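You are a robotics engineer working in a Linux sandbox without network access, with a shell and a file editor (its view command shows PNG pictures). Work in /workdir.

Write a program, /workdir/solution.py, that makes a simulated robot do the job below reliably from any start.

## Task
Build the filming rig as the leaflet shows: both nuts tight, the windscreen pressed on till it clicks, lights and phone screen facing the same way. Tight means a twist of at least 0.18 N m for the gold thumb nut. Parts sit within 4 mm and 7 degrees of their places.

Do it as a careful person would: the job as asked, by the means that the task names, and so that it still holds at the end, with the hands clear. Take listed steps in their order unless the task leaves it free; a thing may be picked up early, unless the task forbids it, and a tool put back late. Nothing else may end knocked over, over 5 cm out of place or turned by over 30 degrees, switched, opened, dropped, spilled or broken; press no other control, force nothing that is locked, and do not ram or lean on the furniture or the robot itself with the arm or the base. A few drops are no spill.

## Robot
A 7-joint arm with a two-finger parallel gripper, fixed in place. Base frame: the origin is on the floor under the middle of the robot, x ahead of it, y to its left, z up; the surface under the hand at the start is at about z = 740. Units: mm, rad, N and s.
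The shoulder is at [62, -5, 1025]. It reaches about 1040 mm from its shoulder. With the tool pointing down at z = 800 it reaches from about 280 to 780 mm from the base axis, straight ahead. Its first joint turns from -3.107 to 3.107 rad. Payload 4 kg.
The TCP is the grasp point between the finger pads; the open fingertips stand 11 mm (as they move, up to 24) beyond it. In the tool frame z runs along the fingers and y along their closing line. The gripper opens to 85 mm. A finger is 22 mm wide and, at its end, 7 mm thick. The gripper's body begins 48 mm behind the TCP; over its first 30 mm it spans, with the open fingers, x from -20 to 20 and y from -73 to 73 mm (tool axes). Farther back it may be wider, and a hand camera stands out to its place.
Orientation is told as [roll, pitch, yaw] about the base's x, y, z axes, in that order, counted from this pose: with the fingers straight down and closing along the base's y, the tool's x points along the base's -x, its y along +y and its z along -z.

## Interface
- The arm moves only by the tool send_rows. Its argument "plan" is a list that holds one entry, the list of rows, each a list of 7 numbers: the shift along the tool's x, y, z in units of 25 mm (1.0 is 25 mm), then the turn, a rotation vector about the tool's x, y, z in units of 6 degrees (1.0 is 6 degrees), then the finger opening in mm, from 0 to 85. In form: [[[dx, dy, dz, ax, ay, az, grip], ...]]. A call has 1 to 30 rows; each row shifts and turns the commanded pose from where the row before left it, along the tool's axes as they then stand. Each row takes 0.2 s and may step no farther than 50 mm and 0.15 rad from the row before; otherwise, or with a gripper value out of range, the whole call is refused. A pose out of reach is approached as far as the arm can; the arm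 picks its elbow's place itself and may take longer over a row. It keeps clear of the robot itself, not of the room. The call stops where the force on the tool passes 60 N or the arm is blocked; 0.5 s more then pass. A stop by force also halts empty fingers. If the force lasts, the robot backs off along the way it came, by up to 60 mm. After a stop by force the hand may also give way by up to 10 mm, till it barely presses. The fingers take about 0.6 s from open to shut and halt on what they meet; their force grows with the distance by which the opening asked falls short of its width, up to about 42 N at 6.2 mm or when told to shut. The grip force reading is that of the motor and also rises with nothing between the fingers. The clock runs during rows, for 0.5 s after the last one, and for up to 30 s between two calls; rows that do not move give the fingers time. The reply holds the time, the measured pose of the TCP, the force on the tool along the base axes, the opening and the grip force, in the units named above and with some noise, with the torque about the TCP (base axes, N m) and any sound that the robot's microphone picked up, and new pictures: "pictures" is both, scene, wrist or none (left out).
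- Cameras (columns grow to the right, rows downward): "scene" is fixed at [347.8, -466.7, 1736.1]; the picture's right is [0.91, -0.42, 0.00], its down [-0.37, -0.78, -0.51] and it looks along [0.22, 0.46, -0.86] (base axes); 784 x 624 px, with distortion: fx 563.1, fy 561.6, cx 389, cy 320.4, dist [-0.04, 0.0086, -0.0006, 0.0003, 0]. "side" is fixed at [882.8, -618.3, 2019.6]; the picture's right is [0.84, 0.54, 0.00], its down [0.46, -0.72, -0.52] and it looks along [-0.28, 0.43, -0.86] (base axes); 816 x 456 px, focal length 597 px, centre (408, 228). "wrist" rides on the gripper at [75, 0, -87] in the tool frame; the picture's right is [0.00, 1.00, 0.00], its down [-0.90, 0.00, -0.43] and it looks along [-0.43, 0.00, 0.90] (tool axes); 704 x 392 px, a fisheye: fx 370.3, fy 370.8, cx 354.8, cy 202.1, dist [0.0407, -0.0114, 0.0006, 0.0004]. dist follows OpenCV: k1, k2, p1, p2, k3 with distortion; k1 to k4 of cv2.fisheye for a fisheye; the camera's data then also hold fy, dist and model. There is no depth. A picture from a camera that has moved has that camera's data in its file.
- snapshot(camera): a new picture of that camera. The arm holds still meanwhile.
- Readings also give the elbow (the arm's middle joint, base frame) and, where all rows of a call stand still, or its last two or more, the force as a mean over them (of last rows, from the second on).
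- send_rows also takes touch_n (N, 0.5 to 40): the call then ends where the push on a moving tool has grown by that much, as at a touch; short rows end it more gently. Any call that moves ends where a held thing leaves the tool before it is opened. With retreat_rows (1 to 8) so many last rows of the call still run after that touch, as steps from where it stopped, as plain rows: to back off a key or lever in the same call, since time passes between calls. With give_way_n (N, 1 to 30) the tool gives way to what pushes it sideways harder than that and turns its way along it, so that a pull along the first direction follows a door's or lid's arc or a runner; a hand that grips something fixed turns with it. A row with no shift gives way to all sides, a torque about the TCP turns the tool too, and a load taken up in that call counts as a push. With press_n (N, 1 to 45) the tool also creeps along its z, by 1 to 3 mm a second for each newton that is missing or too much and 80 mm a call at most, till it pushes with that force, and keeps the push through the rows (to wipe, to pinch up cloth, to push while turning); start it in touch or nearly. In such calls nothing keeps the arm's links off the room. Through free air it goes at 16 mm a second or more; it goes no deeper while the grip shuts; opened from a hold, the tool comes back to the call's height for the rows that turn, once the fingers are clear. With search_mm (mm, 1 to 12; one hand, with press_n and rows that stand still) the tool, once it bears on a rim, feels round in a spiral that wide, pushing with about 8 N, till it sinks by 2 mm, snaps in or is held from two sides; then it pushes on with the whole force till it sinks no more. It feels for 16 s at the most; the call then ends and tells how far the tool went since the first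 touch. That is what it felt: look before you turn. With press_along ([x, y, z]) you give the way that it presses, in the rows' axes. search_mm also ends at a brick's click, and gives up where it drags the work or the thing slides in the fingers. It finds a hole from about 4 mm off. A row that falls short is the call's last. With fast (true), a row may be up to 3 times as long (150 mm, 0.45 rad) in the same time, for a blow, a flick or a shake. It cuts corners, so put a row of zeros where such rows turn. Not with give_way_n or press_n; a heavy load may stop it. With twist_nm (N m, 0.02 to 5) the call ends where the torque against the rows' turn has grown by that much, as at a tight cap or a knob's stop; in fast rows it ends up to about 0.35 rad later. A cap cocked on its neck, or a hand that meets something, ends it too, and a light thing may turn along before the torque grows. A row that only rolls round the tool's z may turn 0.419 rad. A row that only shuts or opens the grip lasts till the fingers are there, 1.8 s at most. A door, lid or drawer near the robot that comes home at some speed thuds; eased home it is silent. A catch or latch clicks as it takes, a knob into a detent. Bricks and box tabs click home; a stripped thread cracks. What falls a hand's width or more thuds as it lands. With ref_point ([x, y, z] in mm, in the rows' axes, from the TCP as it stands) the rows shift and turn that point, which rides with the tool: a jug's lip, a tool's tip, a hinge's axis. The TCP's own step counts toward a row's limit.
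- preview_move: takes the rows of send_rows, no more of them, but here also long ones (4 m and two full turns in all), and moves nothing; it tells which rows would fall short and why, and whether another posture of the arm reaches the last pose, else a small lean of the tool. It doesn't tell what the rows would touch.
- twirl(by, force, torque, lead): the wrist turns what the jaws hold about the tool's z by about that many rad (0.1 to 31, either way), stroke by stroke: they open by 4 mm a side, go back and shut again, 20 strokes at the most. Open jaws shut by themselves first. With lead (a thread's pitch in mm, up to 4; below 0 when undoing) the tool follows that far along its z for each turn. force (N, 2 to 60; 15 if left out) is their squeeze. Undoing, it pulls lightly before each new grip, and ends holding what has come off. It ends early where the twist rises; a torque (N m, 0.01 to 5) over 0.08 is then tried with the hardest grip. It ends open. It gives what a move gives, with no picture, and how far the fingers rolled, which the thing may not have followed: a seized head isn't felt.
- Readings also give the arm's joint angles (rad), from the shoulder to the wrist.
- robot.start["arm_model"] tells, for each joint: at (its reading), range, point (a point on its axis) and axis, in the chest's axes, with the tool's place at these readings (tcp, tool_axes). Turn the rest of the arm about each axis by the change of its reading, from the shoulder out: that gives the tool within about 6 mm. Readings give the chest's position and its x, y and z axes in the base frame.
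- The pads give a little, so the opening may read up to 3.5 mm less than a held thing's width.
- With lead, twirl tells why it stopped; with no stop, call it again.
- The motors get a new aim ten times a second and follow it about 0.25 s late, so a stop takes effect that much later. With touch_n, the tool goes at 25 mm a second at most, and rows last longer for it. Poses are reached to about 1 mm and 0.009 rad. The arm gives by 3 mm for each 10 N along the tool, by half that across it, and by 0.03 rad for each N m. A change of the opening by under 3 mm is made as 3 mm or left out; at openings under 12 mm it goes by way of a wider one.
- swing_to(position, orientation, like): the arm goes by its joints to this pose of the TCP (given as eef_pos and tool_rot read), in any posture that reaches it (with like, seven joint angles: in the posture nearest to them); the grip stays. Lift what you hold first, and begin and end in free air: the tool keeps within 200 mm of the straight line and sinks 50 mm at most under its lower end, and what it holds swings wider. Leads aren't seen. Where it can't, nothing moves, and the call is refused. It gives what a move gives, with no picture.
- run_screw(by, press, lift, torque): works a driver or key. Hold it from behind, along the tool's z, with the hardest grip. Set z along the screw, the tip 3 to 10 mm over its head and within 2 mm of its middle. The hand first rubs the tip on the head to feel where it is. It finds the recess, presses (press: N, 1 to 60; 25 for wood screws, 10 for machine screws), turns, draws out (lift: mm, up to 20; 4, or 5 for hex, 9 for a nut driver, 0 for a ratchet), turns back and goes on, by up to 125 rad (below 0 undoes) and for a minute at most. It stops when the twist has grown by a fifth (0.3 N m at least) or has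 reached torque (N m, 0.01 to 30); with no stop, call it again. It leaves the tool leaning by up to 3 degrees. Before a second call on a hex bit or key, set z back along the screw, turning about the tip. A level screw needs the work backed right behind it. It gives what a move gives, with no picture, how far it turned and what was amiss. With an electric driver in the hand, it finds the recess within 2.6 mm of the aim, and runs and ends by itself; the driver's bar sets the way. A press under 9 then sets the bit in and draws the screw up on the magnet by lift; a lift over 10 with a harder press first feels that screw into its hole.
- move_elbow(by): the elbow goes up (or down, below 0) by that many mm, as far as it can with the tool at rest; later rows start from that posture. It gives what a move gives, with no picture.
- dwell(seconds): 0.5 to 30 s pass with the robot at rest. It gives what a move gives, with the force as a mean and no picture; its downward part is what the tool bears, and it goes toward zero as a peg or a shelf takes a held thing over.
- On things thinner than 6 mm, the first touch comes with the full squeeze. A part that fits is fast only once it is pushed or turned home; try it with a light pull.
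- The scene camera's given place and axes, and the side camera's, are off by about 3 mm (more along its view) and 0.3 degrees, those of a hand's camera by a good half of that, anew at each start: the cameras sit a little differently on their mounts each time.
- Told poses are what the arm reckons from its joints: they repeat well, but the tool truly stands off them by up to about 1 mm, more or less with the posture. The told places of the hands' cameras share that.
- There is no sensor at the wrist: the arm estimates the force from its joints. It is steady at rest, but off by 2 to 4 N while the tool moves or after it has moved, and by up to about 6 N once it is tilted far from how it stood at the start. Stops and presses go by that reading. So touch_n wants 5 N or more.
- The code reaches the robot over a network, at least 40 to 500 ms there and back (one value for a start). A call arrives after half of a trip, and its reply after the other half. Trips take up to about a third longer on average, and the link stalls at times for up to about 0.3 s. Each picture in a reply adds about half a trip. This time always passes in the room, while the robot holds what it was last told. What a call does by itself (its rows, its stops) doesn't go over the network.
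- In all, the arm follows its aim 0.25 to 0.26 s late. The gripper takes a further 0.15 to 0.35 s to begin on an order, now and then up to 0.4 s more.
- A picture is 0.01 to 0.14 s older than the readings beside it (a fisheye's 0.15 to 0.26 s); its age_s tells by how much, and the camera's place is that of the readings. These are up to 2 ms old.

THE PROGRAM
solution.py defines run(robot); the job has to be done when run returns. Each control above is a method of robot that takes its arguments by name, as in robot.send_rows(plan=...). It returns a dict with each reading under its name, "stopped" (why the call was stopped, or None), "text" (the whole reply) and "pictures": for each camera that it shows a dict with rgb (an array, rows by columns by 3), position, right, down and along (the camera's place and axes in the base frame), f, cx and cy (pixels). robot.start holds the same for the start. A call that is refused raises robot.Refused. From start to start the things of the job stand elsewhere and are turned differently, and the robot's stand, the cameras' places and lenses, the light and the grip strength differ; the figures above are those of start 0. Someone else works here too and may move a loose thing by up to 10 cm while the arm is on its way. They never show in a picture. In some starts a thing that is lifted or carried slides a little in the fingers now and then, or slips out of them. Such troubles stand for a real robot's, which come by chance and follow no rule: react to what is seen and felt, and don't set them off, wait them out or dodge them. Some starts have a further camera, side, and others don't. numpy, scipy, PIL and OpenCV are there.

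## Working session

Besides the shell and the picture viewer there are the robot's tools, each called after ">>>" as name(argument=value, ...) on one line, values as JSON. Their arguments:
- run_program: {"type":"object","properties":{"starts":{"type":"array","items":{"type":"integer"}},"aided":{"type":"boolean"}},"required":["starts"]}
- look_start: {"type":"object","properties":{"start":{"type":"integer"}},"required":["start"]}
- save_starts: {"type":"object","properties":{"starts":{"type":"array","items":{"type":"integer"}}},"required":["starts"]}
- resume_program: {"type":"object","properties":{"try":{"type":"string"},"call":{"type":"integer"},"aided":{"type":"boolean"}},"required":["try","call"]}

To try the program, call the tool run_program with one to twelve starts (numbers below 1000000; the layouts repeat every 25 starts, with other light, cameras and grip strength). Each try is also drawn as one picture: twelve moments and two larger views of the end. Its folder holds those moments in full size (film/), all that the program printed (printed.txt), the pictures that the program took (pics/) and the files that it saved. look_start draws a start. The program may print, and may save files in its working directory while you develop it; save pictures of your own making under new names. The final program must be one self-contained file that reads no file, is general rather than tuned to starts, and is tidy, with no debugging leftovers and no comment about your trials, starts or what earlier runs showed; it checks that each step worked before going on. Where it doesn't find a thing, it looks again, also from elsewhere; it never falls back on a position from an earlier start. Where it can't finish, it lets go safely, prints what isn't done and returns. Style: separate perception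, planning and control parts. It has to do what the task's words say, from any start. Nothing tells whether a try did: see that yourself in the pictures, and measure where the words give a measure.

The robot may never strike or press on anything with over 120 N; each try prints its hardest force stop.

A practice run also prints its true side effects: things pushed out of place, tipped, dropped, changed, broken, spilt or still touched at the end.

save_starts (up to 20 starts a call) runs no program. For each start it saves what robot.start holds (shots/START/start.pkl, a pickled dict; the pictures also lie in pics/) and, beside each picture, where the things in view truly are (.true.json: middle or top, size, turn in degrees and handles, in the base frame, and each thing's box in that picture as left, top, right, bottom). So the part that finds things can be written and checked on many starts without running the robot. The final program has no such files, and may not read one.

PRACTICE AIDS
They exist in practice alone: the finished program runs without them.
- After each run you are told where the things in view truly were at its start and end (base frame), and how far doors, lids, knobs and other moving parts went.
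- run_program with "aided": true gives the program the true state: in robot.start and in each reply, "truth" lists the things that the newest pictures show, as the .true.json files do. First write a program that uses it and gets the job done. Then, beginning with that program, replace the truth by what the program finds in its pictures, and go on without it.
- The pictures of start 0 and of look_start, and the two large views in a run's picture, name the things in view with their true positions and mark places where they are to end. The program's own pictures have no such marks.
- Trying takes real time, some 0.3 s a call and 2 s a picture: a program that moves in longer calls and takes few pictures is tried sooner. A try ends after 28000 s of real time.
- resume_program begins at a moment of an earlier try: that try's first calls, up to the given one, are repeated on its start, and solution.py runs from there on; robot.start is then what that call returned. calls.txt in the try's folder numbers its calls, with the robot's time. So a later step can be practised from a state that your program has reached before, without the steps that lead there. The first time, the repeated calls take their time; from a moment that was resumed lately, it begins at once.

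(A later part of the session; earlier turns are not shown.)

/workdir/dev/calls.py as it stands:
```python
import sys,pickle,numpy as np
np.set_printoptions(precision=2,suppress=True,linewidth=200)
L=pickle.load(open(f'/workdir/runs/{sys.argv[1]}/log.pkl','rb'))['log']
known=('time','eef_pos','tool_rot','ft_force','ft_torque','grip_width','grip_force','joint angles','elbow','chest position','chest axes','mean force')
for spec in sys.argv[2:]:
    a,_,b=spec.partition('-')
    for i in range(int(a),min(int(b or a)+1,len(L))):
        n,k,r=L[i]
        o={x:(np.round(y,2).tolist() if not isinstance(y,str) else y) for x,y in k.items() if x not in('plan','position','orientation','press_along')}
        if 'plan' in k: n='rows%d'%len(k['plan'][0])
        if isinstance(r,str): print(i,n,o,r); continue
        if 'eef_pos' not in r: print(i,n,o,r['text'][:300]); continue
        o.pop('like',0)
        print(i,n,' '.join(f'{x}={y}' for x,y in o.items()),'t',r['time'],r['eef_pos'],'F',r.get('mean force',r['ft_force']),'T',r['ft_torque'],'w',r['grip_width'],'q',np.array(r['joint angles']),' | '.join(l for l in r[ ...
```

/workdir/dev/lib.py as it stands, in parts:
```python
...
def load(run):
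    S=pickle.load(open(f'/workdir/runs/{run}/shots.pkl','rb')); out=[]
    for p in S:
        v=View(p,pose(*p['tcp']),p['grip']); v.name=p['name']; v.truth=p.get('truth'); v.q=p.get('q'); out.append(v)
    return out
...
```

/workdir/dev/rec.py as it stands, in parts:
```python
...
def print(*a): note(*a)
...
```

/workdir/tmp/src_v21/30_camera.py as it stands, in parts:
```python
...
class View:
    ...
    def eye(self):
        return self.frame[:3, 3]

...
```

```bash
cd /workdir && python3 dev/calls.py 022_start125 297-300 | cut -c1-220; python3 dev/calls.py 022_start125 425-434 | cut -c1-220; sed -n 211,245p runs/022_start125/notes.txt | cut -c1-170
```

```text
297 rows2 pictures=wrist t 1050.8 [633.1, 268.9, 982.8] F [-1.15, -0.63, -2.21] T [0.05, -0.42, 0.05] w 21.6 q [ 0.49  0.77  0.03  0.91  0.07  1.37 -0.93] joints allow a turn about the tool's z of: [2.443, -4.363]
298 rows1  t 1052.6 [633.1, 268.9, 982.8] F [-1.2, -0.6, -2.3] T [0.03, -0.42, 0.04] w 21.6 q [ 0.49  0.77  0.03  0.91  0.07  1.37 -0.93] joints allow a turn about the tool's z of: [2.443, -4.363]
299 rows22 touch_n=8 t 1058.0 [633.5, 269.6, 934.3] F [-0.2, -2.0, 5.4] T [0.19, 0.18, 0.13] w 21.6 q [ 0.5   0.8   0.03  1.01  0.07  1.24 -0.94] joints allow a turn about the tool's z of: [2.443, -4.363]
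300 rows10  t 1060.9 [633.5, 269.9, 977.4] F [0.7, -2.4, -3.1] T [0.3, -0.05, 0.12] w 21.6 q [ 0.5   0.78  0.04  0.92  0.07  1.36 -0.93] joints allow a turn about the tool's z of: [2.443, -4.363]
425 rows3  t 1319.4 [631.7, 265.9, 990.5] F [1.0, -1.4, 1.4] T [0.27, 0.15, 0.15] w 27.6 q [ 0.24  0.66 -0.07  1.17 -0.33  1.12  1.14] joints allow a turn about the tool's z of: [4.538, -2.618]
426 rows2 pictures=wrist t 1320.7 [632.1, 265.8, 990.4] F [0.23, -0.81, 0.67] T [0.19, 0.04, 0.08] w 27.6 q [ 0.24  0.67 -0.07  1.17 -0.33  1.12  1.14] joints allow a turn about the tool's z of: [4.538, -2.618]
427 rows2  t 1322.7 [632.1, 265.8, 990.5] F [0.2, -0.6, 0.6] T [0.18, 0.04, 0.08] w 27.6 q [ 0.24  0.67 -0.07  1.17 -0.33  1.12  1.14] joints allow a turn about the tool's z of: [4.538, -2.618]
428 rows20 touch_n=8 t 1327.6 [632.5, 266.8, 947.8] F [-0.4, -1.0, 7.1] T [0.03, -0.01, 0.06] w 39.6 q [ 0.24  0.7  -0.06  1.25 -0.36  1.02  1.2 ] joints allow a turn about the tool's z of: [4.712, -2.618]
429 rows9  t 1330.3 [631.4, 266.9, 986.5] F [0.0, 1.1, -2.0] T [-0.01, -0.09, -0.04] w 39.6 q [ 0.24  0.67 -0.05  1.18 -0.34  1.11  1.15] joints allow a turn about the tool's z of: [4.538, -2.618]
430 rows1  t 1331.4 [632.4, 266.1, 992.1] F [-0.5, -1.9, -1.1] T [0.39, -0.21, 0.05] w 39.6 q [ 0.24  0.66 -0.05  1.16 -0.34  1.13  1.15] joints allow a turn about the tool's z of: [4.538, -2.618]
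431 rows2 pictures=wrist t 1332.7 [632.2, 266.2, 991.7] F [-0.5, -1.84, -1.15] T [0.37, -0.2, 0.06] w 39.6 q [ 0.24  0.66 -0.05  1.16 -0.34  1.13  1.15] joints allow a turn about the tool's z of: [4.538, -2.618]
432 rows2  t 1334.8 [631.8, 267.6, 991.6] F [0.4, -1.3, -0.3] T [0.24, -0.12, 0.09] w 39.6 q [ 0.25  0.66 -0.05  1.16 -0.34  1.13  1.15] joints allow a turn about the tool's z of: [4.538, -2.618]
433 rows20 touch_n=8 t 1339.7 [632.5, 267.2, 947.7] F [-0.3, -1.5, 7.0] T [0.08, -0.11, 0.12] w 39.6 q [ 0.24  0.7  -0.07  1.25 -0.35  1.01  1.19] joints allow a turn about the tool's z of: [4.712, -2.618]
434 rows9  t 1342.4 [632.3, 266.7, 987.8] F [1.6, -0.6, -1.9] T [0.29, 0.04, 0.09] w 39.6 q [ 0.24  0.67 -0.07  1.17 -0.33  1.12  1.15] joints allow a turn about the tool's z of: [4.538, -2.618]
[410] === seat 12 windscreen t 1287.1 cpu 81.23
[410] take windscreen cost 0.12 w 40 tilt 23 up-tilt 23
[415]   refit windscreen 0.69(0.93/0.84/48) [-0.43  1.39 -2.49] [ 0.06  0.09 -0.  ]  T[0.6 0.6 2.5] t0
[417]   refit windscreen 0.74(0.90/0.88/92) [ 0.22 -0.25  0.06] [0.01 0.02 0.  ]  T[0.4 0.8 2.5] t0
[419]   width 27.6
[420]   learn [ 0.4   0.12 -0.  ] [-0.11 -0.06 -0.09]  T[1.3 0.4 2.5] t0
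[424]   load  [ 0.05  0.07 -0.  ] [-0.01 -0.02 -0.01]  T[ 0.6 -0.1  2.2] t0
[424]   host microphone 0.30(0.74/0.48/33) [-1.75  1.4   0.06] [ 0.05  0.01 -0.  ]  T[ 1.2 -1.1  0.6] t0
[426]   load  [-0.01  0.08 -0.  ] [-0.01 -0.   -0.01]  T[0.9 0.5 2.4] t0
[426]   host microphone 0.31(0.77/0.48/33) [-0.36  0.02  0.03] [ 0.02  0.01 -0.  ]  T[ 1.6 -1.1  0.6] t0
[428]   enter False (0,) [False] short -1.33 [0.81 0.46]
[431]   load  [-0.59 -0.08 -0.01] [0.01 0.03 0.02]  T[ 0.5 -0.2  3.7] t0
[431]   host microphone 0.31(0.77/0.48/33) [-0.02  0.    0.02] [ 0.01  0.01 -0.  ]  T[ 2.6 -1.1  0.6] t0
[433]   enter False (0,) [True] short -1.67 [0.5  0.35]
[436]   load  [-0.59 -0.08 -0.01] [0.01 0.04 0.02]  T[ 0.5 -0.1  3.7] t0
[436]   host microphone 0.00(0.00/0.00/0) [0. 0. 0.] [ 0. -0.  0.]  T[ 2.6 -1.1  0.6] t0
[438]   enter False (1.5,) [False] short -1.56 [0.9  1.45]
[441]   load  [-0.63 -0.09 -0.  ] [0.01 0.06 0.02]  T[ 0.1 -0.3  3.7] t0
[441]   host microphone 0.00(0.00/0.00/0) [0. 0. 0.] [ 0. -0.  0.]  T[ 2.6 -1.1  0.6] t0
[443]   enter False (-1.5,) [False] short -1.67 [-0.4  -0.91]
[452]   refit rig 0.44(0.62/0.71/1674) [-0.46  0.71  0.06] [ 0.04 -0.15 -0.1 ]  T[ 17.3   0.7 -45. ] t0
[452]   NEAR rig 0.06(0.15/0.37/2171) [ 2.08 46.24  1.6 ] tilt 0  T[ 14.8 -44.8 -46.5] t0
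[456]   load  [-0.55 -0.08 -0.  ] [0.01 0.04 0.01]  T[ 0.7 -0.4  3.7] t0
[456]   host microphone 0.29(0.76/0.48/24) [ 0.31 -1.02 -0.01] [ 0.01 -0.   -0.  ]  T[ 2.8 -0.6  0.2] t0
[458]   load  [-0.56 -0.08 -0.  ] [0.01 0.04 0.02]  T[ 0.7 -0.   3. ] t0
[458]   host microphone 0.31(0.80/0.48/24) [-0.   -0.13 -0.01] [ 0.05  0.   -0.  ]  T[ 2.8 -0.5  0.2] t0
[460]   load  [-0.59 -0.08 -0.01] [0.01 0.04 0.02]  T[ 0.8 -0.   3. ] t0
[460]   host microphone 0.32(0.82/0.48/25) [ 0.03  0.04 -0.01] [ 0.06  0.   -0.  ]  T[ 2.8 -0.5  0.3] t0
[462]   load  [-0.56 -0.07 -0.01] [0.01 0.03 0.02]  T[1.  0.1 3.2] t0
[462]   host microphone 0.00(0.00/0.00/0) [0. 0. 0.] [-0.  0. -0.]  T[ 2.8 -0.4  0.7] t0
[464]   load  [-0.59 -0.08 -0.  ] [0.01 0.04 0.02]  T[1.  0.1 3.2] t0
[464]   host microphone 0.00(0.00/0.00/0) [0. 0. 0.] [-0.  0. -0.]  T[ 2.8 -0.4  0.7] t0
[466]   load  [-0.56 -0.07 -0.01] [0.01 0.03 0.02]  T[1.  0.1 3.2] t0
[466]   host microphone 0.00(0.00/0.00/0) [0. 0. 0.] [-0.  0. -0.]  T[ 2.8 -0.4  0.7] t0
[468]   load  [-0.57 -0.07 -0.01] [0.01 0.02 0.02]  T[0.9 0.1 3.2] t0
```

```bash
cd /workdir && cat src/45_world.py src/47_closeup.py
```

```text
# =====================================================================================
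# Perception: the picture of the whole table
# =====================================================================================

WANTED = (BAR, PEG_BLOCK, SLOTTED_BLOCK, BASE, RING_LIGHT, POP_SHIELD, PHONE, FILTER, MICROPHONE,
          CRADLE, MOUNT, WINDSCREEN, NUT, NUT, LEAFLET, BATTERY, FILL_LIGHT)
ABSENT, PRESENT, CONVINCING, CERTAIN = 0.15, 0.25, 0.34, 0.45    # ratings of a fit


def is_stored(thing):
    """Whether a part stands in one of the blocks."""
    return (not thing.seat and any(kind is thing.kind for kind, _, _ in STORES)
            and tilt_of(thing.frame) < 0.3 and thing.frame[2, 3] > TABLE_Z + 3)


class World:
    """The table and the things that have been found on it."""

    def __init__(self, table=None, things=()):
        self.table, self.things = table, list(things)

    def copy(self):
        return World(self.table, [replace(thing) for thing in self.things])

    def with_moved(self, thing, frame):
        """A copy in which the thing stands at this frame, and the thing's counterpart in it."""
        world = self.copy()
        twin = world.things[self.things.index(thing)]
        world.move(twin, frame)
        return world, twin

    def loose(self, kind):
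        return [thing for thing in self.all(kind) if not thing.seat]

    def open_seats(self):
        return [seat for seat in SEATS if not any(thing.seat is seat for thing in self.things)]

    def all(self, kind):
        return [thing for thing in self.things if thing.kind is kind]

    def the(self, kind):
        return self.all(kind)[0]

    def missing(self):
        return [kind for i, kind in enumerate(WANTED) if WANTED[:i + 1].count(kind) > len(self.all(kind))]

    def lacks_parts(self):
        return any(kind.holds or kind is BASE for kind in self.missing())

    def solids(self, *left_out):
        return Solids.union([thing.solids for thing in self.things if thing not in left_out])

    def riders(self, thing):
        """What goes along when this thing is moved."""
        direct = [t for t in self.things if (t.seat.host is thing.kind if t.seat else
                                             is_stored(t) and any(s[:2] == (t.kind, thing.kind) for s in STORES))]
        return direct + [t for rider in direct for t in self.riders(rider)]

    def move(self, thing, frame):
        change = frame @ inv(thing.frame)
        for t in (thing, *self.riders(thing)):
            t.frame = change @ t.frame

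    def strike_off(self, thing):
        gone = (thing, *self.riders(thing))
        self.things = [t for t in self.things if t not in gone]

    def inset(self, places):
        """How far these places lie within the table's edges."""
        local = (places[..., :2] - self.table[:2, 3]) @ self.table[:2, :2]
        return (TABLE.size[:2] / 2 - np.abs(local)).min(-1)

    def find_table(self, views, bearing):
        guess = SHOULDER + 600 * heading(bearing)
        plane = Field(views, guess - 1150, guess + 1150, 8, Solids())
        fit = search(TABLE, plane, Solids(), lambda places: norm(places - guess[:2]) < 400)
        if rating(fit) > 0.25:
            away = (fit.frame[:3, 3] - SHOULDER) @ fit.frame[:3, 1] > 0
            self.table = fit.frame if away else fit.frame @ HALF_TURN

    def search_stores(self, kind, views, *left_out):
        """The best fit of a part among the places where the blocks keep it."""
        frames = [block.frame @ pose(place, turn(quarters * math.pi / 2 * Z))
                  for stored, block_kind, place in STORES if stored is kind
                  for block in self.all(block_kind) for quarters in range(4 // (kind.turns or 4))]
        others = self.solids(*left_out)
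        return max((examine(kind, frame, views, others, STORED) for frame in frames), key=rating, default=Fit(np.eye(4)))

    def search_near(self, kind, place, radius, views, *left_out):
        """The best fit of a thing round a place. The table's edges easily pass for a thing's, so fits there count less."""
        others, reach = self.solids(*left_out), radius + kind.radius + 15
        plane = Field(views, place - reach, place + reach, 4 if kind.large else 2, others)

        def allowed(places):
            return (norm(places - place[:2]) < radius) & (self.inset(places) > 0)

        def best(propped):
            fit = search(kind, plane, others, allowed, propped)
            return replace(fit, score=fit.score * (0.7 if self.inset(apply(fit.frame, kind.skin)).min() < 8 else 1))

        lying = best(False)
        propped = lying if rating(lying) > 0.55 or kind.large else best(True)
        return propped if rating(propped) > 1.15 * rating(lying) else lying

    def search_table(self, kind, plane):
        """The best fit of a thing anywhere on the table; doubtful places are searched more closely."""
        best, tried = Fit(np.eye(4)), [SHOULDER[:2]]

        def allowed(places):
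            untried = (norm(places[:, None] - tried) > 70).all(1)
            return untried & (self.inset(places) > (0.7 * kind.size[1] if kind.large else 35))

        while rating(best) < CONVINCING and len(tried) < 5:
            fit = search(kind, plane, self.solids(), allowed)
            if rating(fit) > CERTAIN or not fit.amount:
                return max(best, fit, key=rating)
            place = apply(fit.frame, kind.middle)
            best = max(best, fit, self.search_near(kind, place, 70, plane.views), key=rating)
            tried.append(place[:2])
        return best

    def find_missing(self, views, kinds=WANTED, convincing=CONVINCING):
        """Searches the blocks and the whole table for what has not been found yet."""
        corners, fields = apply(self.table, TABLE.skin), {}
        for kind in [kind for kind in self.missing() if kind in kinds]:
            fit = self.search_stores(kind, views)
            if rating(fit) < 0.85 * convincing:
                cell, border = (4, 200) if kind.large else (2.5, 50)
                if cell not in fields:
                    fields[cell] = Field(views, corners.min(0) - border, corners.max(0) + border, cell, self.solids())
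                fit = self.search_table(kind, fields[cell])
                if rating(fit) < convincing:
                    continue
            self.things.append(Thing(kind, fit.frame))


def survey(views, bearing):
    """Finds the table, which lies toward the bearing, and the things on it; also gives how the hand camera sits."""
    world, mount_error = World(), calibrate(views)
    world.find_table(views, bearing)
    if world.table is not None:
        world.find_missing(views, (BAR, PEG_BLOCK, SLOTTED_BLOCK))
        mount_error = calibrate(views, world.things)
        world.find_missing(views)
    return world, mount_error

# =====================================================================================
# Perception: following things from close by
# =====================================================================================

RESTING = springs((5, 5, 0.6), (0.002, 0.002, 0.1))
STANDING = springs((5, 5, 0.6), (0.005, 0.005, 0.03))
HOSTING = springs((1.5, 1.5, 0.5), (0.005, 0.005, 0.02))
SEATED = springs((0.8, 0.8, 4), (0.03, 0.03, 0.03))


def visible_share(thing, views, others):
    """How much of a thing the best of the views shows."""
    points = apply(thing.frame, thing.kind.skin[::max(1, len(thing.kind.skin) // 40)])
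    others = others.near(thing.middle, thing.kind.radius + 150)
    return max(view.shows(points, others).mean() for view in views)


def refit(world, thing, views):
    """A new fit of a thing that should be about where it was."""
    stiffness = STANDING if thing.seat or is_stored(thing) else RESTING
    others = world.solids(thing)
    fit = examine(thing.kind, thing.frame, views, others, stiffness, (7, 4, 2.5, 2))
    if rating(fit) < 0.6:
        fit = polished(thing.kind, fit, views, others, stiffness, 2.5)
    return fit


def find_again(world, thing, views, doubt=CERTAIN):
    """Refits a thing; if that rates below `doubt`, it is also searched for round its place."""
    fit = refit(world, thing, views)
    if rating(fit) < doubt and not thing.seat and not is_stored(thing):
        elsewhere = world.search_near(thing.kind, thing.middle, 140, views, thing, *world.riders(thing))
        if rating(elsewhere) > max(1.15 * rating(fit), CONVINCING):
            return replace(elsewhere, frame=thing.kind.nearest_alike(elsewhere.frame, thing.frame))
    return fit


def displacement(thing, frame):
    """How far, at the most, a thing's surface is from where it would be at this frame."""
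    points = thing.kind.skin * (1 if thing.kind.turns else Z)
    return norm(apply(frame, points) - apply(thing.frame, points)).max()


def note_changes(world, views, *left_out):
    """Checks all that the views show well and takes note of what has been moved.
    Gives the things that were found elsewhere, and those that were not found."""
    moved, gone = [], []
    for thing in world.things:
        near = [view for view in views if norm(view.eye - thing.middle) < 600]
        in_rig = thing.seat or (thing.kind is BASE and world.riders(thing))
        if in_rig or thing in left_out or not near or visible_share(thing, near, world.solids(thing)) < 0.7:
            continue
        fit = find_again(world, thing, near, ABSENT)
        if rating(fit) < ABSENT:
            gone.append(thing)
        elif rating(fit) > CONVINCING and displacement(thing, fit.frame) > 8:
            world.move(thing, fit.frame)
            moved.append(thing)
    return moved, gone


def follow_rig(world, views):
    """Finds the base again, together with all that has been fitted to it."""
    base, shape = world.the(BASE), Shape(4)
    parts = [base, *world.riders(base)]
    for part in parts:
        shape.join(part.kind.shape, inv(base.frame) @ part.frame)
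    rig = Thing(Kind('rig', shape), base.frame)
    fit = find_again(World(world.table, [rig] + [t for t in world.things if t not in parts]), rig, views)
    if rating(fit) > PRESENT:
        world.move(base, BASE.nearest_alike(fit.frame, base.frame))


def fit_in_seat(world, thing, views):
    return examine(thing.kind, thing.frame, views, world.solids(thing), SEATED)


def fallen_parts(world, views):
    """The parts of the rig that are not seen in their seats, but lie near by."""
    def lies_near(thing):
        return rating(world.search_near(thing.kind, thing.middle, 250, views, thing, *world.riders(thing))) > CONVINCING

    return [thing for thing in world.things
            if thing.seat and rating(fit_in_seat(world, thing, views)) < PRESENT and lies_near(thing)]
```

```bash
cd /workdir && cat src/40_finding.py
```

```text
# =====================================================================================
# Perception: finding things
# =====================================================================================

LYING = springs((30, 30, 0.4), (0.002, 0.002, 0.5))
LOOSE = springs(15, 0.3)
STORED = springs((3, 3, 0.6), (0.02, 0.02, 0.04))


class Field:
    """Views laid over one another on level planes: edges and colours add up in the plane where they truly lie."""

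    def __init__(self, views, low, high, cell, known):
        self.views, self.low, self.cell = views, np.asarray(low[:2], float), cell
        self.shape = tuple(4 * np.ceil((high[:2] - self.low) / (4 * cell)).astype(int))
        self.usable, self.tones, self.levels = [], [], {}
        for view in views:
            usable = 1 - np.maximum(view.hand_mask(), view.silhouette(known, 1))
            self.usable.append(np.pad(usable[3:-3, 3:-3], 3))
            blur = 0.4 * cell * view.focal[0] / (view.eye[2] - TABLE_Z)
            self.tones.append(cv2.GaussianBlur(view.tones(), (0, 0), blur))

    def places(self, cells):
        return self.low + (np.asarray(cells) + 0.5) * self.cell

    def average(self, z, images, convert=lambda image: image):
        blocks = np.stack(np.meshgrid(*(np.arange(1.5, n, 4) for n in self.shape), indexing='ij'), -1)
        points = np.dstack([self.places(blocks), np.full(blocks.shape[:2], z)])
        total, count = 0, 0.25
        for view, usable, image in zip(self.views, self.usable, images):
            steep = (view.eye[2] - z) / norm(points - view.eye)
            grid = cv2.resize(np.dstack([view.project(points), steep]).astype(np.float32), self.shape[::-1])
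            pixels = np.ascontiguousarray(grid[..., :2])
            weight = cv2.remap(usable, pixels, None, cv2.INTER_NEAREST) * np.maximum(grid[..., 2], 0)
            flat = cv2.remap(image, pixels, None, cv2.INTER_LINEAR, borderMode=cv2.BORDER_REPLICATE)
            total, count = total + weight * convert(flat), count + weight
        return total / count

    def edges(self, z):
        if z not in self.levels:
            sharp = self.average(z, self.tones, edge_directions)
            soft = cv2.GaussianBlur(np.dstack([sharp.real, sharp.imag]).astype(np.float32), (3, 3), 0.7)
            self.levels[z] = soft.view(np.complex64).ravel()
        return self.levels[z]

    def colour(self, name, z):
        return self.average(z, [view.likeness(name).astype(np.float32) for view in self.views])


def edge_directions(tones):
    """Edges as complex numbers: the angle is twice that of the gradient, the size nears 1 for a clear edge."""
    gradient = (cv2.Sobel(tones, -1, 0, 1) + 1j * cv2.Sobel(tones, -1, 1, 0)) / 8
    doubled = gradient[..., 0] ** 2 + gradient[..., 1] ** 2 + gradient[..., 2] ** 2
    return doubled / (np.abs(doubled) + 9)


def level_lines(kind, frame, count=90):
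    """Samples of the nearly level lines that a thing shows from above: points, directions and weights."""
    eyes = [(TABLE_Z + 450) * Z + 200 * heading(a) for a in spread(0, 2 * math.pi, 1.3)]
    seen = [kind.shape.contours(apply(inv(frame), eye)) for eye in eyes]
    points, along, weight = (np.concatenate([s[i] for s in seen]) for i in (0, 1, 3))
    along = along @ frame[:3, :3].T
    weight = weight * (np.abs(along[:, 2]) < 0.85)
    bearing = np.rint(np.arctan2(along[:, 1], along[:, 0]) / (math.pi / 4)).astype(int) % 4
    weight /= np.sqrt(np.bincount(bearing, weight)[bearing] + 1)
    chosen = np.random.default_rng(0).choice(len(points), count, p=weight / weight.sum())
    return apply(frame, points[chosen]), along[chosen]


def top_patch(kind, frame):
    """The main colour that a thing shows from above, and samples of where it has it."""
    top = kind.normals @ frame[2, :3] > 0.5
    names, counts = np.unique(kind.paint[top], return_counts=True)
    colour = names[(counts * (names != 'any')).argmax()]
    skin = apply(frame, kind.skin[top & (kind.paint == colour)])
    return colour, skin[np.random.default_rng(0).integers(len(skin), size=30)]


def lying_guesses(kind, frame, plane, allowed):
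    """Shifts and turns a thing, which rests at the origin, over the field; yields where its lines and colour agree best."""
    points, along = level_lines(kind, frame)
    levels = TABLE_Z + 2.5 * plane.cell * np.rint((points[:, 2] - TABLE_Z) / (2.5 * plane.cell))
    colour, patch = top_patch(kind, frame)
    tint = plane.colour(colour, patch[:, 2].mean())
    radius = int(norm(np.vstack([points, patch])[:, :2]).max() / plane.cell) + 2
    cells = np.mgrid[radius:plane.shape[0] - radius, radius:plane.shape[1] - radius].reshape(2, -1).T
    cells = cells[cells.sum(1) % 2 == 0]
    busy = np.abs(plane.edges(np.sort(levels)[len(levels) // 2])).reshape(plane.shape)
    for sign, reach in ((tint, radius // 2), (busy, radius)):
        cells = cells[cv2.dilate(sign, np.ones((2 * reach + 1,) * 2, np.uint8))[tuple(cells.T)] > 0.2]
    cells = cells[allowed(plane.places(cells))]
    if not len(cells):
        return
    flat = cells @ (plane.shape[1], 1)
    span = 2 * math.pi / (kind.turns or 1e3) if abs(frame[2, 2]) > 0.99 else 2 * math.pi
    yaws = spread(0, span, min(0.2, 1.7 / radius))
    scores = np.zeros((len(yaws), len(cells)), np.float32)
    for score, yaw in zip(scores, yaws):
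        rot = turn(yaw * Z)[:2, :2]
        lines, spots = (np.rint(p[:, :2] @ rot.T / plane.cell).astype(int) @ (plane.shape[1], 1) for p in (points, patch))
        wanted = (-np.exp(-2j * (np.arctan2(along[:, 1], along[:, 0]) + yaw))).astype(np.complex64)
        for z in np.unique(levels):
            score += (wanted[levels == z] @ plane.edges(z).take(lines[levels == z, None] + flat)).real
        score *= tint.take(spots[:, None] + flat).mean(0) / len(points)
    for _ in range(60):
        row, column = np.unravel_index(scores.argmax(), scores.shape)
        yield scores[row, column], pose((*plane.places(cells[column]), 0), turn(yaws[row] * Z)) @ frame
        apart = np.abs((yaws - yaws[row] + span / 2) % span - span / 2)
        scores[np.ix_(apart < 0.5, norm(cells - cells[column]) < max(4, 0.15 * radius))] = -1


def colour_agreement(kind, frame, views, others):
    """How well the visible surface has its colours (0..1); each colour counts about alike."""
    found = {}
    pick = np.random.default_rng(0).permutation(len(kind.skin))[:500]
    skin, normals, paint = kind.skin[pick], kind.normals[pick], kind.paint[pick]
    for view in views:
        eye = apply(inv(frame), view.eye)
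        seen = (unit(eye - skin) * normals).sum(1) > 0.25
        seen[seen] = view.shows(apply(frame, skin[seen]), others)
        if seen.any():
            seen[seen] = ~kind.shape.solids.crossed(eye, skin[seen] + 1.5 * normals[seen]).any(1)
        for colour in np.unique(paint[seen]):
            pixels = view.project(apply(frame, skin[seen & (paint == colour)]))
            found.setdefault(colour, []).extend(lookup(view.likeness(colour), pixels).astype(float))
    weights = [math.sqrt(len(values)) for values in found.values()]
    return float(np.average([np.mean(v) for v in found.values()], weights=weights)) if found else 0.0


def best_views(kind, frame, views, others, count):
    points = apply(frame, kind.skin[::max(1, len(kind.skin) // 25)])
    worth = [view.shows(points, others).mean() / norm(points.mean(0) - view.eye) for view in views]
    return [views[i] for i in np.argsort(worth)[::-1][:count] if worth[i] > 0]


def examine(kind, frame, views, others, stiffness, reaches=(6, 4, 2.5, 2), anchor=None, middle=None):
    """Fits a thing from a guessed pose on, and rates the result by its edges and colours."""
    others = others.near(apply(frame, kind.middle), kind.radius + 150)
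    views = best_views(kind, frame, views, others, 8 if kind.radius > 250 else 4)
    fit = fit_pose(kind.shape, frame, views, stiffness, reaches, others, anchor, middle)
    fit.colour = colour_agreement(kind, fit.frame, views, others)
    return fit


def polished(kind, fit, views, others, stiffness, nudge=4.0):
    """A line may have caught the edge beside its own: tries again from poses close by, as long as that helps."""
    for _ in range(3):
        frame, rot = fit.frame, fit.frame[:3, :3]
        lengthwise = unit(rot[:, (kind.size * norm(rot[:2].T)).argmax()] * (1, 1, 0))
        ways = [far * way for way in (lengthwise, np.cross(Z, lengthwise)) for far in ((1, 2.5, 4) if kind.large else (1,))]
        starts = [shifted(frame, side * nudge * way) for way in ways for side in (1, -1)]
        starts += [turned_about(frame, side * 1.5 * nudge / kind.radius * Z, apply(frame, kind.middle)) for side in (1, -1)]
        before = rating(fit)
        fit = max([fit] + [examine(kind, start, views, others, stiffness, (5, 4, 3, 2), frame) for start in starts], key=rating)
        if rating(fit) < before + 0.03:
            break
    return fit


def clashes(kind, frame, others, depth=4):
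    """Whether a thing at this frame would reach this deep into the other solids."""
    points = np.vstack([kind.skin[::3], kind.shape.solids.centre])
    return others.near(apply(frame, kind.middle), kind.radius).distances(apply(frame, points)).min(initial=0) < -depth


def search(kind, plane, others, allowed, propped=False):
    """The best fit of a thing that lies somewhere in the field: on the table, or propped up by something."""
    rests = [kind.resting(down) for down in kind.downs]
    if propped:
        rests = [shifted(frame, 20 * Z) for frame in rests]
        rests += [kind.resting(turn(swing_between(-Z, unit(down))) @ (slope * way - Z)) for down in kind.downs
                  for way in (X, Y, -X, -Y) for slope in ((0.3,) if len(kind.downs) > 2 else (0.3, 0.75))]
    guesses = [itertools.islice((guess for guess in lying_guesses(kind, rest, plane, allowed)
                                 if not clashes(kind, guess[1], others, 9 if propped else 6)), 10) for rest in rests]
    ranked = sorted(((score * 0.95 ** rank, frame) for some in guesses for rank, (score, frame) in enumerate(some)),
                    key=lambda guess: -guess[0])
    fits, stiffness = [], LOOSE if propped else LYING
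    for score, frame in ranked[:30 if propped else 14]:
        if score > 0.35 * ranked[0][0]:
            reach = 2 * plane.cell * max(v.focal[0] / norm(v.eye - frame[:3, 3]) for v in plane.views)
            fit = examine(kind, frame, plane.views, others, stiffness, (max(reach, 5), max(reach / 2, 4), 3, 2, 2))
            if not clashes(kind, fit.frame, others):
                fits.append(fit)
    fits = [polished(kind, fit, plane.views, others, stiffness) for fit in sorted(fits, key=rating)[-2:]]
    return max(fits, key=rating, default=Fit(np.eye(4)))


def calibrate(views, things=()):
    """How the hand camera truly sits against its told place: the finger pads must be where the hand has them,
    and the things (which are refitted) must be at the same place in all views."""
    ties = [springs(2.0, 0.005)] + [springs((30, 30, 0.7), (0.0005, 0.0005, 0.5))] * len(things)
    strain = np.zeros((len(ties), 6))
    for reach in (4, 3, 2, 2) if things else (9, 6, 4, 3, 2):
        found = []
        for view in views:
            error = inv(view.told) @ view.frame
            strain[0] = *error[:3, 3], *rotvec_of(error[:3, :3])
            seen = [match_edges(view, finger_shape(view.opening), view.tool, reach, own_hand=True)]
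            seen += [match_edges(view, thing.kind.shape, thing.frame, reach) for thing in things]
            for index, m in enumerate(seen):
                if m:
                    columns = np.zeros((len(m.gap), len(ties), 6))
                    columns[:, 0] = -(twist_columns(m, view.eye).reshape(-1, 3) @ view.frame[:3, :3]).reshape(-1, 6)
                    if index:
                        columns[:, index] = twist_columns(m, things[index - 1].frame[:3, 3])
                    found.append((columns.reshape(len(m.gap), -1), m.gap, m.weight * m.trust * (1 if index else 0.2)))
        step = robust_step(*map(np.concatenate, zip(*found)), 0.4 * reach, block_diag(*ties), strain.ravel())[0]
        strain += step.reshape(-1, 6)
        for thing, twist in zip(things, step.reshape(-1, 6)[1:]):
            thing.frame = twisted(thing.frame, twist, thing.frame[:3, 3])
        for view in views:
            view.correct(pose(strain[0, :3], turn(strain[0, 3:])))
    return pose(strain[0, :3], turn(strain[0, 3:]))
```

```bash
cd /workdir && python3 dev/calls.py 022_start125 457-464 | cut -c1-150; sed -n 275,304p runs/022_start125/notes.txt | cut -c1-170; grep -n "WINDSCREEN\|^SEATS" -A0 src/20_parts.py | head; sed -n '/^SEATS/,/^STORES/p' src/20_parts.py
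```

```text
457 rows3  t 1410.2 [631.8, 265.9, 991.7] F [0.6, -2.0, 0.3] T [0.46, 0.08, 0.14] w 39.6 q [ 0.24  0.66 -0.06  1.17 -0.34  1.12  1.15] joints allow a 
458 rows2 pictures=wrist t 1411.5 [631.3, 265.7, 990.9] F [1.32, -1.42, -0.4] T [0.44, 0.06, 0.08] w 39.6 q [ 0.24  0.66 -0.06  1.17 -0.34  1.12  1.15
459 rows1  t 1413.2 [631.3, 265.7, 990.9] F [1.3, -1.6, -0.7] T [0.47, 0.06, 0.08] w 39.6 q [ 0.24  0.66 -0.06  1.17 -0.34  1.12  1.15] joints allow a
460 rows2 pictures=wrist t 1414.5 [631.3, 265.7, 990.9] F [1.28, -1.44, -0.39] T [0.44, 0.04, 0.08] w 39.6 q [ 0.24  0.66 -0.06  1.17 -0.34  1.12  1.1
461 rows2  t 1416.5 [631.4, 265.5, 990.4] F [1.2, -1.5, -0.1] T [0.4, 0.08, 0.14] w 39.6 q [ 0.24  0.66 -0.06  1.18 -0.34  1.12  1.15] joints allow a 
462 rows2 pictures=wrist t 1417.8 [631.4, 265.5, 990.4] F [1.16, -1.48, -0.23] T [0.43, 0.02, 0.12] w 39.6 q [ 0.24  0.66 -0.06  1.17 -0.34  1.12  1.1
463 rows2  t 1419.7 [631.4, 265.5, 990.4] F [1.17, -1.45, -0.18] T [0.43, 0.05, 0.12] w 39.6 q [ 0.24  0.66 -0.06  1.17 -0.34  1.12  1.15] joints allo
464 rows2 pictures=wrist t 1421.0 [631.4, 265.5, 990.4] F [1.19, -1.5, -0.17] T [0.43, 0.08, 0.13] w 39.6 q [ 0.24  0.66 -0.06  1.17 -0.34  1.12  1.15
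[520] Setback: the windscreen did not go in.
[520] PARK
[525]   load  [-0.68 -0.1  -0.01] [0.01 0.03 0.02]  T[ 0.9 -0.8  2.2] t0
[530]   refit windscreen 0.77(0.99/0.89/44) [-0.29 -0.48 -0.07] [ 0. -0.  0.]  T[ 1.1 -0.6  0.1] t0
[530] REVIEW
[540] REFUSED swing_to it found no way there; nothing moved
[544] REFUSED swing_to it found no way there; nothing moved
[550]   refit rig 0.52(0.68/0.77/3434) [ 0.16  0.   -1.03] [ 0.07  0.17 -0.14]  T[ 17.1   0.8 -44.4] t0
[550] === seat 12 windscreen t 1604.5 cpu 135.12
[550] take windscreen cost 0.0 w 40 tilt 0 up-tilt 0
[555]   refit windscreen 0.74(0.92/0.89/56) [-0.15  0.37 -0.63] [0.02 0.   0.  ]  T[ 0.9 -1.4  0.6] t0
[557]   refit windscreen 0.75(0.89/0.89/113) [-0.02  0.02 -0.36] [0.03 0.02 0.02]  T[ 0.9 -1.4  1. ] t0
[559]   width 28.0
[560]   learn [-0.11  0.29  0.  ] [-0.4  -0.07  0.  ]  T[ 1.2 -1.4  0.8] t0
[565]   load  [ 0.13 -0.02  0.01] [ 0.01 -0.04  0.  ]  T[0.4 0.3 1.5] t2
[565]   host microphone 0.12(0.22/0.64/40) [ 0.83 -1.42 -0.06] [-0.06  0.02  0.06]  T[ 0.5  1.9 12.7] t0
[573]   refit rig 0.44(0.64/0.70/1525) [-0.26  0.02  1.  ] [ 0.03 -0.09  0.04]  T[ 17.3   0.8 -45.4] t0
[573]   NEAR rig 0.10(0.20/0.49/1766) [ 0.61 22.11  1.65] tilt 0  T[ 16.5 -21.3 -46. ] t0
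[578]   load  [ 0.13 -0.01  0.01] [ 0.01 -0.03  0.  ]  T[ 1.1 -0.1  1.4] t2
[578]   host microphone 0.12(0.22/0.63/39) [ 2.1  -1.61 -0.12] [-0.04  0.01  0.05]  T[-0.5  2.  11.5] t0
[582]   load SLIP [-1.91 -0.01 -4.23] [ 0.01 30.04  0.  ]  T[ 2.4 -5.1  7.2] t43
[582]   host microphone 0.21(0.32/0.72/71) [-0.01 -1.21 -0.06] [-0.04  0.01 -0.  ]  T[ 5.6 -5.4 11.5] t7
[582] Setback: the windscreen sits badly in the fingers.
[582] PARK
[586]   load  [ 0.08 -0.    0.  ] [-0.    0.04  0.  ]  T[2.9 0.5 7.5] t103
[591]   refit windscreen 0.66(0.85/0.85/63) [-2.35 -3.12 -0.58] [-0.    0.    3.45]  T[1.1 0.1 0.7] t90
[591] REVIEW
[601] REFUSED swing_to it found no way there; nothing moved
[605] REFUSED swing_to it found no way there; nothing moved
[611]   refit rig 0.54(0.68/0.79/3270) [ 0.25  0.22 -1.38] [-0.07  0.17  0.08]  T[ 17.1   0.5 -44. ] t0
220:WINDSCREEN = Kind('windscreen', Shape(3, 'orange').rod(40, (0, 40), bevel=(0.5, 9.5)).mouth((0, 0, 0), 22, 11, -Z),
--
240:MIC_FOOT, WINDSCREEN_FOOT = 16.0, 78.0
241:SEATS = [
--
254:    Seat(7, WINDSCREEN, MICROPHONE, (0, 0, WINDSCREEN_FOOT), 102 - WINDSCREEN_FOOT, 42),
SEATS = [
    Seat(2, BATTERY, BASE, (0, 0, PLATE_TOP), BAY_TOP - PLATE_TOP, 35),
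    Seat(3, BAR, BASE, (0, 0, POST_TOP), STUD_TOP - POST_TOP, 20),
    Seat(4, NUT, BAR, (POST_X, 0, BAR_TOP), STUD_TOP - POST_TOP - BAR_TOP, 0),
    Seat(4, NUT, BAR, (-POST_X, 0, BAR_TOP), STUD_TOP - POST_TOP - BAR_TOP, 0),
    Seat(5, MOUNT, BAR, (118, 0, BAR_TOP), 15, 30),
    Seat(5, FILL_LIGHT, BAR, (178, 0, BAR_TOP), 15, 20),
    Seat(5, CRADLE, BAR, (0, 0, BAR_TOP), 15, 30),
    Seat(5, RING_LIGHT, BAR, (-178, 0, BAR_TOP), 15, 20),
    Seat(6, MICROPHONE, MOUNT, (0, 0, MIC_FOOT), 46 - MIC_FOOT, 30),
    Seat(6, PHONE, CRADLE, (0, 0, 22), 30, 25),
    Seat(6, FILTER, FILL_LIGHT, (0, -6.4, 20), 46, 22),
    Seat(7, POP_SHIELD, MOUNT, (0, -40, 27.7), 14, 20),
    Seat(7, WINDSCREEN, MICROPHONE, (0, 0, WINDSCREEN_FOOT), 102 - WINDSCREEN_FOOT, 42),
]
```

```bash
cd /workdir && cat src/48_load.py; cat dev/replay.py
```

```text
# =====================================================================================
# Perception: the part in the fingers
# =====================================================================================

PAD_MIDDLE = 10 * Z
GRASPED = springs((0.4, 0.15, 0.05), (0.008, 0.005, 0.012))
HELD = springs((0.4, 0.15, 0.05), (0.002, 0.005, 0.004))
SLID = springs((0.4, 0.2, 0.3), (0.006, 0.005, 0.006))
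SLIDES = np.array([(x, 0, z) for x in np.linspace(-15, 15, 51) for z in range(-10, 21)])
FINE_SLIDES = np.array([(x, 0, z) for x in np.linspace(-0.4, 0.4, 5) for z in np.linspace(-0.6, 0.6, 5)])
PIVOTS = [0] + [side * angle for angle in (1.5, 3, 5, 7, 9, 12, 15, 19, 24, 30) for side in (1, -1)]


class Outline:
    """A held part's lines, corrected by what the picture taken at the grasp shows of them."""

    def __init__(self, kind):
        self.kind, self.step = kind, kind.shape.step
        count = len(kind.shape.lines) + 2 * len(kind.shape.barrels)
        self.offset, self.worth = np.zeros((count, 3)), np.ones(count)

    def contours(self, eye):
        point, along, out, weight, number = self.kind.shape.contours(eye)
        return point + self.offset[number], along, out, weight * self.worth[number], number

    def in_tool_frame(self, view):
        return view.from_hand(view.opening / self.kind.size[0] if self.kind is WINDSCREEN else 1)

    def settled(self, in_hand, view, stiffness, reaches=(4, 3, 2, 2)):
        return fit_pose(self, in_hand, [view], stiffness, reaches, middle=apply(inv(in_hand), PAD_MIDDLE)).frame

    def learn(self, in_hand, view):
        """Takes in the picture of the grasp; gives the part's pose in the tool frame as that shows it."""
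        view = self.in_tool_frame(view)
        in_hand = self.settled(in_hand, view, GRASPED, (6, 5, 4, 3, 2, 2))
        found = match_edges(view, self, in_hand, 3)
        if found:
            gap = 0.6 * found.gap * found.trust / norm(found.slope) ** 2
            self.offset[found.number] = gap[:, None] * found.slope @ in_hand[:3, :3]
            self.worth *= 0.6
            self.worth[found.number] = 0.4 + 0.6 * found.trust
        return in_hand

    def edge_support(self, view, ridges, frame, slides):
        """For each slide from this pose: how much of the lines lies on edges, and how much is in sight.
        A line counts by how far a slide moves it across itself."""
        points, along, _, weight, _ = self.contours(apply(inv(frame), view.eye))
        points = apply(frame, points)
        flow = view.flow(points)[1]
        run = np.einsum('nij,nj->ni', flow, along @ frame[:3, :3].T)
        normals = unit(run[:, ::-1] * (-1, 1))
        telling = 0.04 + norm(np.einsum('ni,nij->nj', normals, flow)[:, ::2]) / 3
        pixels = view.project(points + slides[:, None]).astype(np.float32)
        weight = weight * np.minimum(norm(run) * self.step / 4, 1) * telling * view.open_at(pixels)
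        hits = (cv2.remap(ridges, pixels, None, cv2.INTER_LINEAR) * normals ** 2).sum(2)
        return (weight * (hits - 0.2)).sum(1), weight.sum(1)

    def off_colour(self, view, frame, slides):
        """For each slide from this pose: the share of the surface that is seen in a wrong colour."""
        kind, eye = self.kind, apply(inv(frame), view.eye)
        some = np.random.default_rng(0).permutation(len(kind.skin))[:150]
        some = some[(unit(eye - kind.skin[some]) * kind.normals[some]).sum(1) > 0.15]
        some = some[~kind.shape.solids.crossed(eye, kind.skin[some] + 1.5 * kind.normals[some]).any(1)]
        wrong = np.zeros(len(slides))
        for colour in np.unique(kind.paint[some]):
            pixels = view.project(apply(frame, kind.skin[some[kind.paint[some] == colour]]) + slides[:, None])
            wrong += ((1.0 - lookup(view.likeness(colour), pixels)) * view.open_at(pixels)).sum(1, dtype=float)
        return wrong / max(len(some), 1)

    def is_there(self, in_hand, view):
        return colour_agreement(self.kind, in_hand, [self.in_tool_frame(view)], None) > 0.2

    def locate(self, in_hand, view, depth_felt=False):
        """Where the part sits in the tool frame now, and whether it has slid or turned from where it sat.
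        If a touch has just told how far down it reaches, that is not doubted."""
        down, view = -view.tool[2, :3], self.in_tool_frame(view)
        sharp = view.ridges()
        scale = math.sqrt(20 * self.edge_support(view, sharp, in_hand, SLIDES)[1].max() + 1)

        def merit(frame, angle, slides, ridges=sharp):
            sunk = slides @ down
            unlikely = (0.005 * norm(slides) + 0.005 * np.maximum(-sunk, 0) + 0.015 * abs(angle) ** 0.75
                        + 0.05 * depth_felt * sunk ** 2 + 0.15 * self.off_colour(view, frame, slides))
            return self.edge_support(view, ridges, frame, slides)[0] / scale - unlikely

        guesses = []
        for angle in PIVOTS:
            frame = turned_about(in_hand, angle * DEG * Y, PAD_MIDDLE)
            coarse = merit(frame, angle, SLIDES)
            for _ in range(2 if angle else 8):
                slides = SLIDES[coarse.argmax()] + FINE_SLIDES
                coarse[norm(SLIDES - slides.mean(0)) < 1.5] = -np.inf
                fine = merit(frame, angle, slides)
                guesses.append((fine.max(), frame, angle, slides[[fine.argmax()]]))
        _, frame, angle, slide = max(guesses, key=lambda guess: guess[0])
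        firm, lenient = self.settled(in_hand, view, HELD), cv2.dilate(sharp, disc(1))
        if merit(frame, angle, slide, lenient) < 1.1 * merit(firm, 0, 0 * slide, lenient) + 0.01:
            return firm, False
        return self.settled(shifted(frame, slide[0]), view, SLID), True
# replay(run, own=True) -> runs the try's own solution.py (or the present src) on its recorded replies
import pickle,glob,sys,cv2,numpy as np
sys.path.insert(0,'/workdir/dev')
def full_log(run):
    D=pickle.load(open(f'/workdir/runs/{run}/log.pkl','rb')); L=D['log']
    for cam in ('wrist','scene','side'):
        need=[r['pictures'][cam] for n,k,r in L if not isinstance(r,str) and cam in r['pictures']]
        files=sorted(glob.glob(f'/workdir/runs/{run}/pics/*_{cam}.png'),key=lambda f:int(f.split('/')[-1].split('_')[0]))
        if len(files)!=len(need): print('pics',cam,len(files),len(need))
        for p,f in zip(need[::-1],files[::-1]): p['rgb']=np.ascontiguousarray(cv2.imread(f)[...,::-1])
    return D
class Player:
    class Refused(Exception): pass
    def __init__(s,L,upto): s.L=L;s.i=0;s.start=L[0][2];s.upto=upto
    def __getattr__(s,name):
        def call(**k):
            s.i+=1
            if s.i>=len(s.L) or s.i>s.upto: raise KeyboardInterrupt
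            n,k0,r=s.L[s.i]
            if n!=name or set(k)!=set(k0): print('DIVERGED at',s.i,name,n); raise KeyboardInterrupt
            if isinstance(r,str): raise s.Refused(r)
            return r
        return call
def program(run,own=True):
    G={'__name__':'sol'}; import types; m=types.ModuleType('sol'); sys.modules['sol']=m; G=m.__dict__
    if own: exec(compile(open(f'/workdir/runs/{run}/solution.py').read(),f'/workdir/runs/{run}/solution.py','exec'),G)
    else:
        for f in sorted(glob.glob('/workdir/src/*.py'))+['/workdir/dev/rec.py']: exec(compile(open(f).read(),f,'exec'),G)
        G['STOP']=99
    return G
def replay(run,G,seat=None,upto=1e9,echo=True):
    import base64
    D=full_log(run); P=Player(D['log'],upto); G['STATE']=D['state0']; G['DEV']['echo']=True
    if not echo: G['_print']=lambda *a:None
    if seat is not None:
        n,s=D['states'][seat]; G['STATE']=base64.b64encode(pickle.dumps(s)); P.i=n; P.start=D['log'][n][2]; G['DEV']['log']+=[None]*n
    G['run'](P); return G['DEV']['worker']
```

```bash
cd /workdir && python3 - <<'P'
import pickle,numpy as np
D=pickle.load(open('runs/022_start125/log.pkl','rb'))
for k in (8,12,'c550','end'):
    print(k,[(n[:6],float('%.1g'%np.abs(f[:3,:3]@f[:3,:3].T-np.eye(3)).max())) for n,f,s in D['states'][k][1]['things'] if n in('base','bar','microphone mount','microphone')])
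P
cat dev/ed.py; sed -n '/^class Kind/,/^class Seat/p' src/20_parts.py | head -90; grep -n "class Thing" -A22 src/*.py | cut -d- -f3- | head -30
```

```text
8 [('base', 2e-13), ('microp', 1e-15), ('bar', 1e-07), ('microp', 1e-07)]
12 [('base', 2e-13), ('bar', 1e-07), ('microp', 3e-05), ('microp', 3e-05)]
c550 [('base', 4e-12), ('bar', 1e-07), ('microp', 3e-05), ('microp', 0.4)]
end [('base', 4e-11), ('bar', 1e-07), ('microp', 3e-05), ('microp', 0.8)]
def ed(p,*pairs):
    p='/workdir/'+p; s=open(p).read()
    for a,b in zip(pairs[::2],pairs[1::2]):
        assert s.count(a)==1,(s.count(a),a)
        s=s.replace(a,b)
    open(p,'w').write(s)
def redef(p,name,new):
    """replace a top-level def/class or a method (name with leading 4 spaces)"""
    import re
    p='/workdir/'+p; L=open(p).read().split('\n'); ind=len(name)-len(name.lstrip()); name=name.strip()
    i=[k for k,l in enumerate(L) if re.match(' '*ind+r'(def|class) '+name+r'\b',l)]; assert len(i)==1,(name,i); i=i[0]
    j=i+1
    while j<len(L) and (not L[j].strip() or len(L[j])-len(L[j].lstrip())>ind): j+=1
    while not L[j-1].strip(): j-=1
    if not new.strip():
        while not L[i-1].strip(): i-=1
    L[i:j]=new.strip('\n').split('\n') if new.strip() else []
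    open(p,'w').write('\n'.join(L))
class Kind:
    """A sort of thing. Its frame has z up and the front toward -y when it sits in the rig."""
    name: str
    shape: Shape
    turns: int = 1                                   # it looks the same so many times in a turn about z; 0: round
    downs: tuple = (-Z,)                             # its directions that may point down when it lies on the table
    holds: tuple = ()
    faces: dict = field(default_factory=dict)        # colours of the front (-1) and back (1), if they differ

    def __post_init__(self):
        corners = self.shape.skin(25)[0]
        self.middle, self.size = (corners.max(0) + corners.min(0)) / 2, np.ptp(corners, axis=0)
        self.radius = norm(corners - self.middle).max()
        self.skin, self.normals, prisms = self.shape.skin(max(4.0, self.radius / 14))
        self.paint = np.array([self.shape.colours[i] for i in prisms], dtype='U12')
        for side, colour in self.faces.items():
            self.paint[self.normals[:, 1] * side > 0.95] = colour

    @property
    def stands(self):
        """Whether the first of its ways to rest on the table is about upright."""
        return bool(unit(self.downs[0])[2] < -0.8)

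    @property
    def large(self):
        return bool(self.size[0] > 150)

    def alike(self, frame):
        """All poses that cannot be told from this one."""
        count = self.turns or 12
        return [frame @ pose(rot=turn(2 * math.pi * i / count * Z)) for i in range(count)]

    def nearest_alike(self, frame, other):
        return min(self.alike(frame), key=lambda alike: angle_between(alike, other))

    def resting(self, down, place=(0, 0), yaw=0.0):
        """Its pose when it lies on the table with its middle over the place."""
        rot = turn(yaw * Z) @ turn(swing_between(unit(down), -Z))
        x, y, _ = rot @ self.middle
        return pose((place[0] - x, place[1] - y, TABLE_Z - (self.skin @ rot[2]).min()), rot)


@dataclass(eq=False)
class Thing:
    kind: Kind
    frame: np.ndarray
    seat: object = None    # set once it is part of the rig
    failed: tuple = ()     # tool poses, in its frame, of grasps that did not work

    @property
    def middle(self):
        return apply(self.frame, self.kind.middle)

    @property
    def solids(self):
        return self.kind.shape.solids.moved(self.frame)


def pegged(colour, neck_top):
    shape = Shape(3, colour).box(12, 12, (-15, 1), bevel=1).box(20, 20, (0, 3.7), bevel=0.5)
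    return shape.rod(12, (3.7, neck_top))


def base_shape():
    shape = Shape(5, 'grey').box(200, 110, (2, PLATE_TOP), corner=20, bevel=1).box(160, 70, (0, 2), weight=0)
    for side in (1, -1):
        shape.rod(20, (PLATE_TOP, POST_TOP), x=side * POST_X, bevel=0.5, colour='copper', weight=2)
        shape.rod(8, (POST_TOP, STUD_TOP - 3), x=side * POST_X).rod(6, (STUD_TOP - 3, STUD_TOP), x=side * POST_X)
        shape.box((side * 45.6, side * 48.6), 53.4, (PLATE_TOP, BAY_TOP))
        for flank in (1, -1):
            shape.box((side * 16, side * 48.6), (flank * 23.7, flank * 26.7), (PLATE_TOP, BAY_TOP))
    return shape


def bar_shape():
    shape = Shape(6, 'pink').box(390, 30, (0, BAR_TOP), corner=8.4, bevel=0.5)
    for x in (0, 118, -118, 178, -178):
        shape.mouth((x, 0, BAR_TOP), 12.1)
    for x in (POST_X, -POST_X):
        shape.mouth((x, 0, BAR_TOP), 8.4, 4.2)
    return shape


def cradle_shape():
    shape = pegged('blue', 18).box(77, 18, (18, 22), bevel=0.3)
    for side in (1, -1):
        shape.box((side * 34.5, side * 38.5), 18, (18, 52), bevel=0.3)
        for flank in (1, -1):
            shape.box((side * 22.5, side * 38.5), (flank * 4.9, flank * 9), (18, 48), weight=0.5)
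            shape.box((side * 22.5, side * 38.5), (flank * 7.4, flank * 9), (48, 52), weight=0.7)
src/20_parts.py:95:class Thing:
    kind: Kind
    frame: np.ndarray
    seat: object = None    # set once it is part of the rig
    failed: tuple = ()     # tool poses, in its frame, of grasps that did not work

    @property
    def middle(self):
        return apply(self.frame, self.kind.middle)

    @property
    def solids(self):
        return self.kind.shape.solids.moved(self.frame)


def pegged(colour, neck_top):
    shape = Shape(3, colour).box(12, 12, (-15, 1), bevel=1).box(20, 20, (0, 3.7), bevel=0.5)
    return shape.rod(12, (3.7, neck_top))


def base_shape():
    shape = Shape(5, 'grey').box(200, 110, (2, PLATE_TOP), corner=20, bevel=1).box(160, 70, (0, 2), weight=0)
    for side in (1, -1):
```

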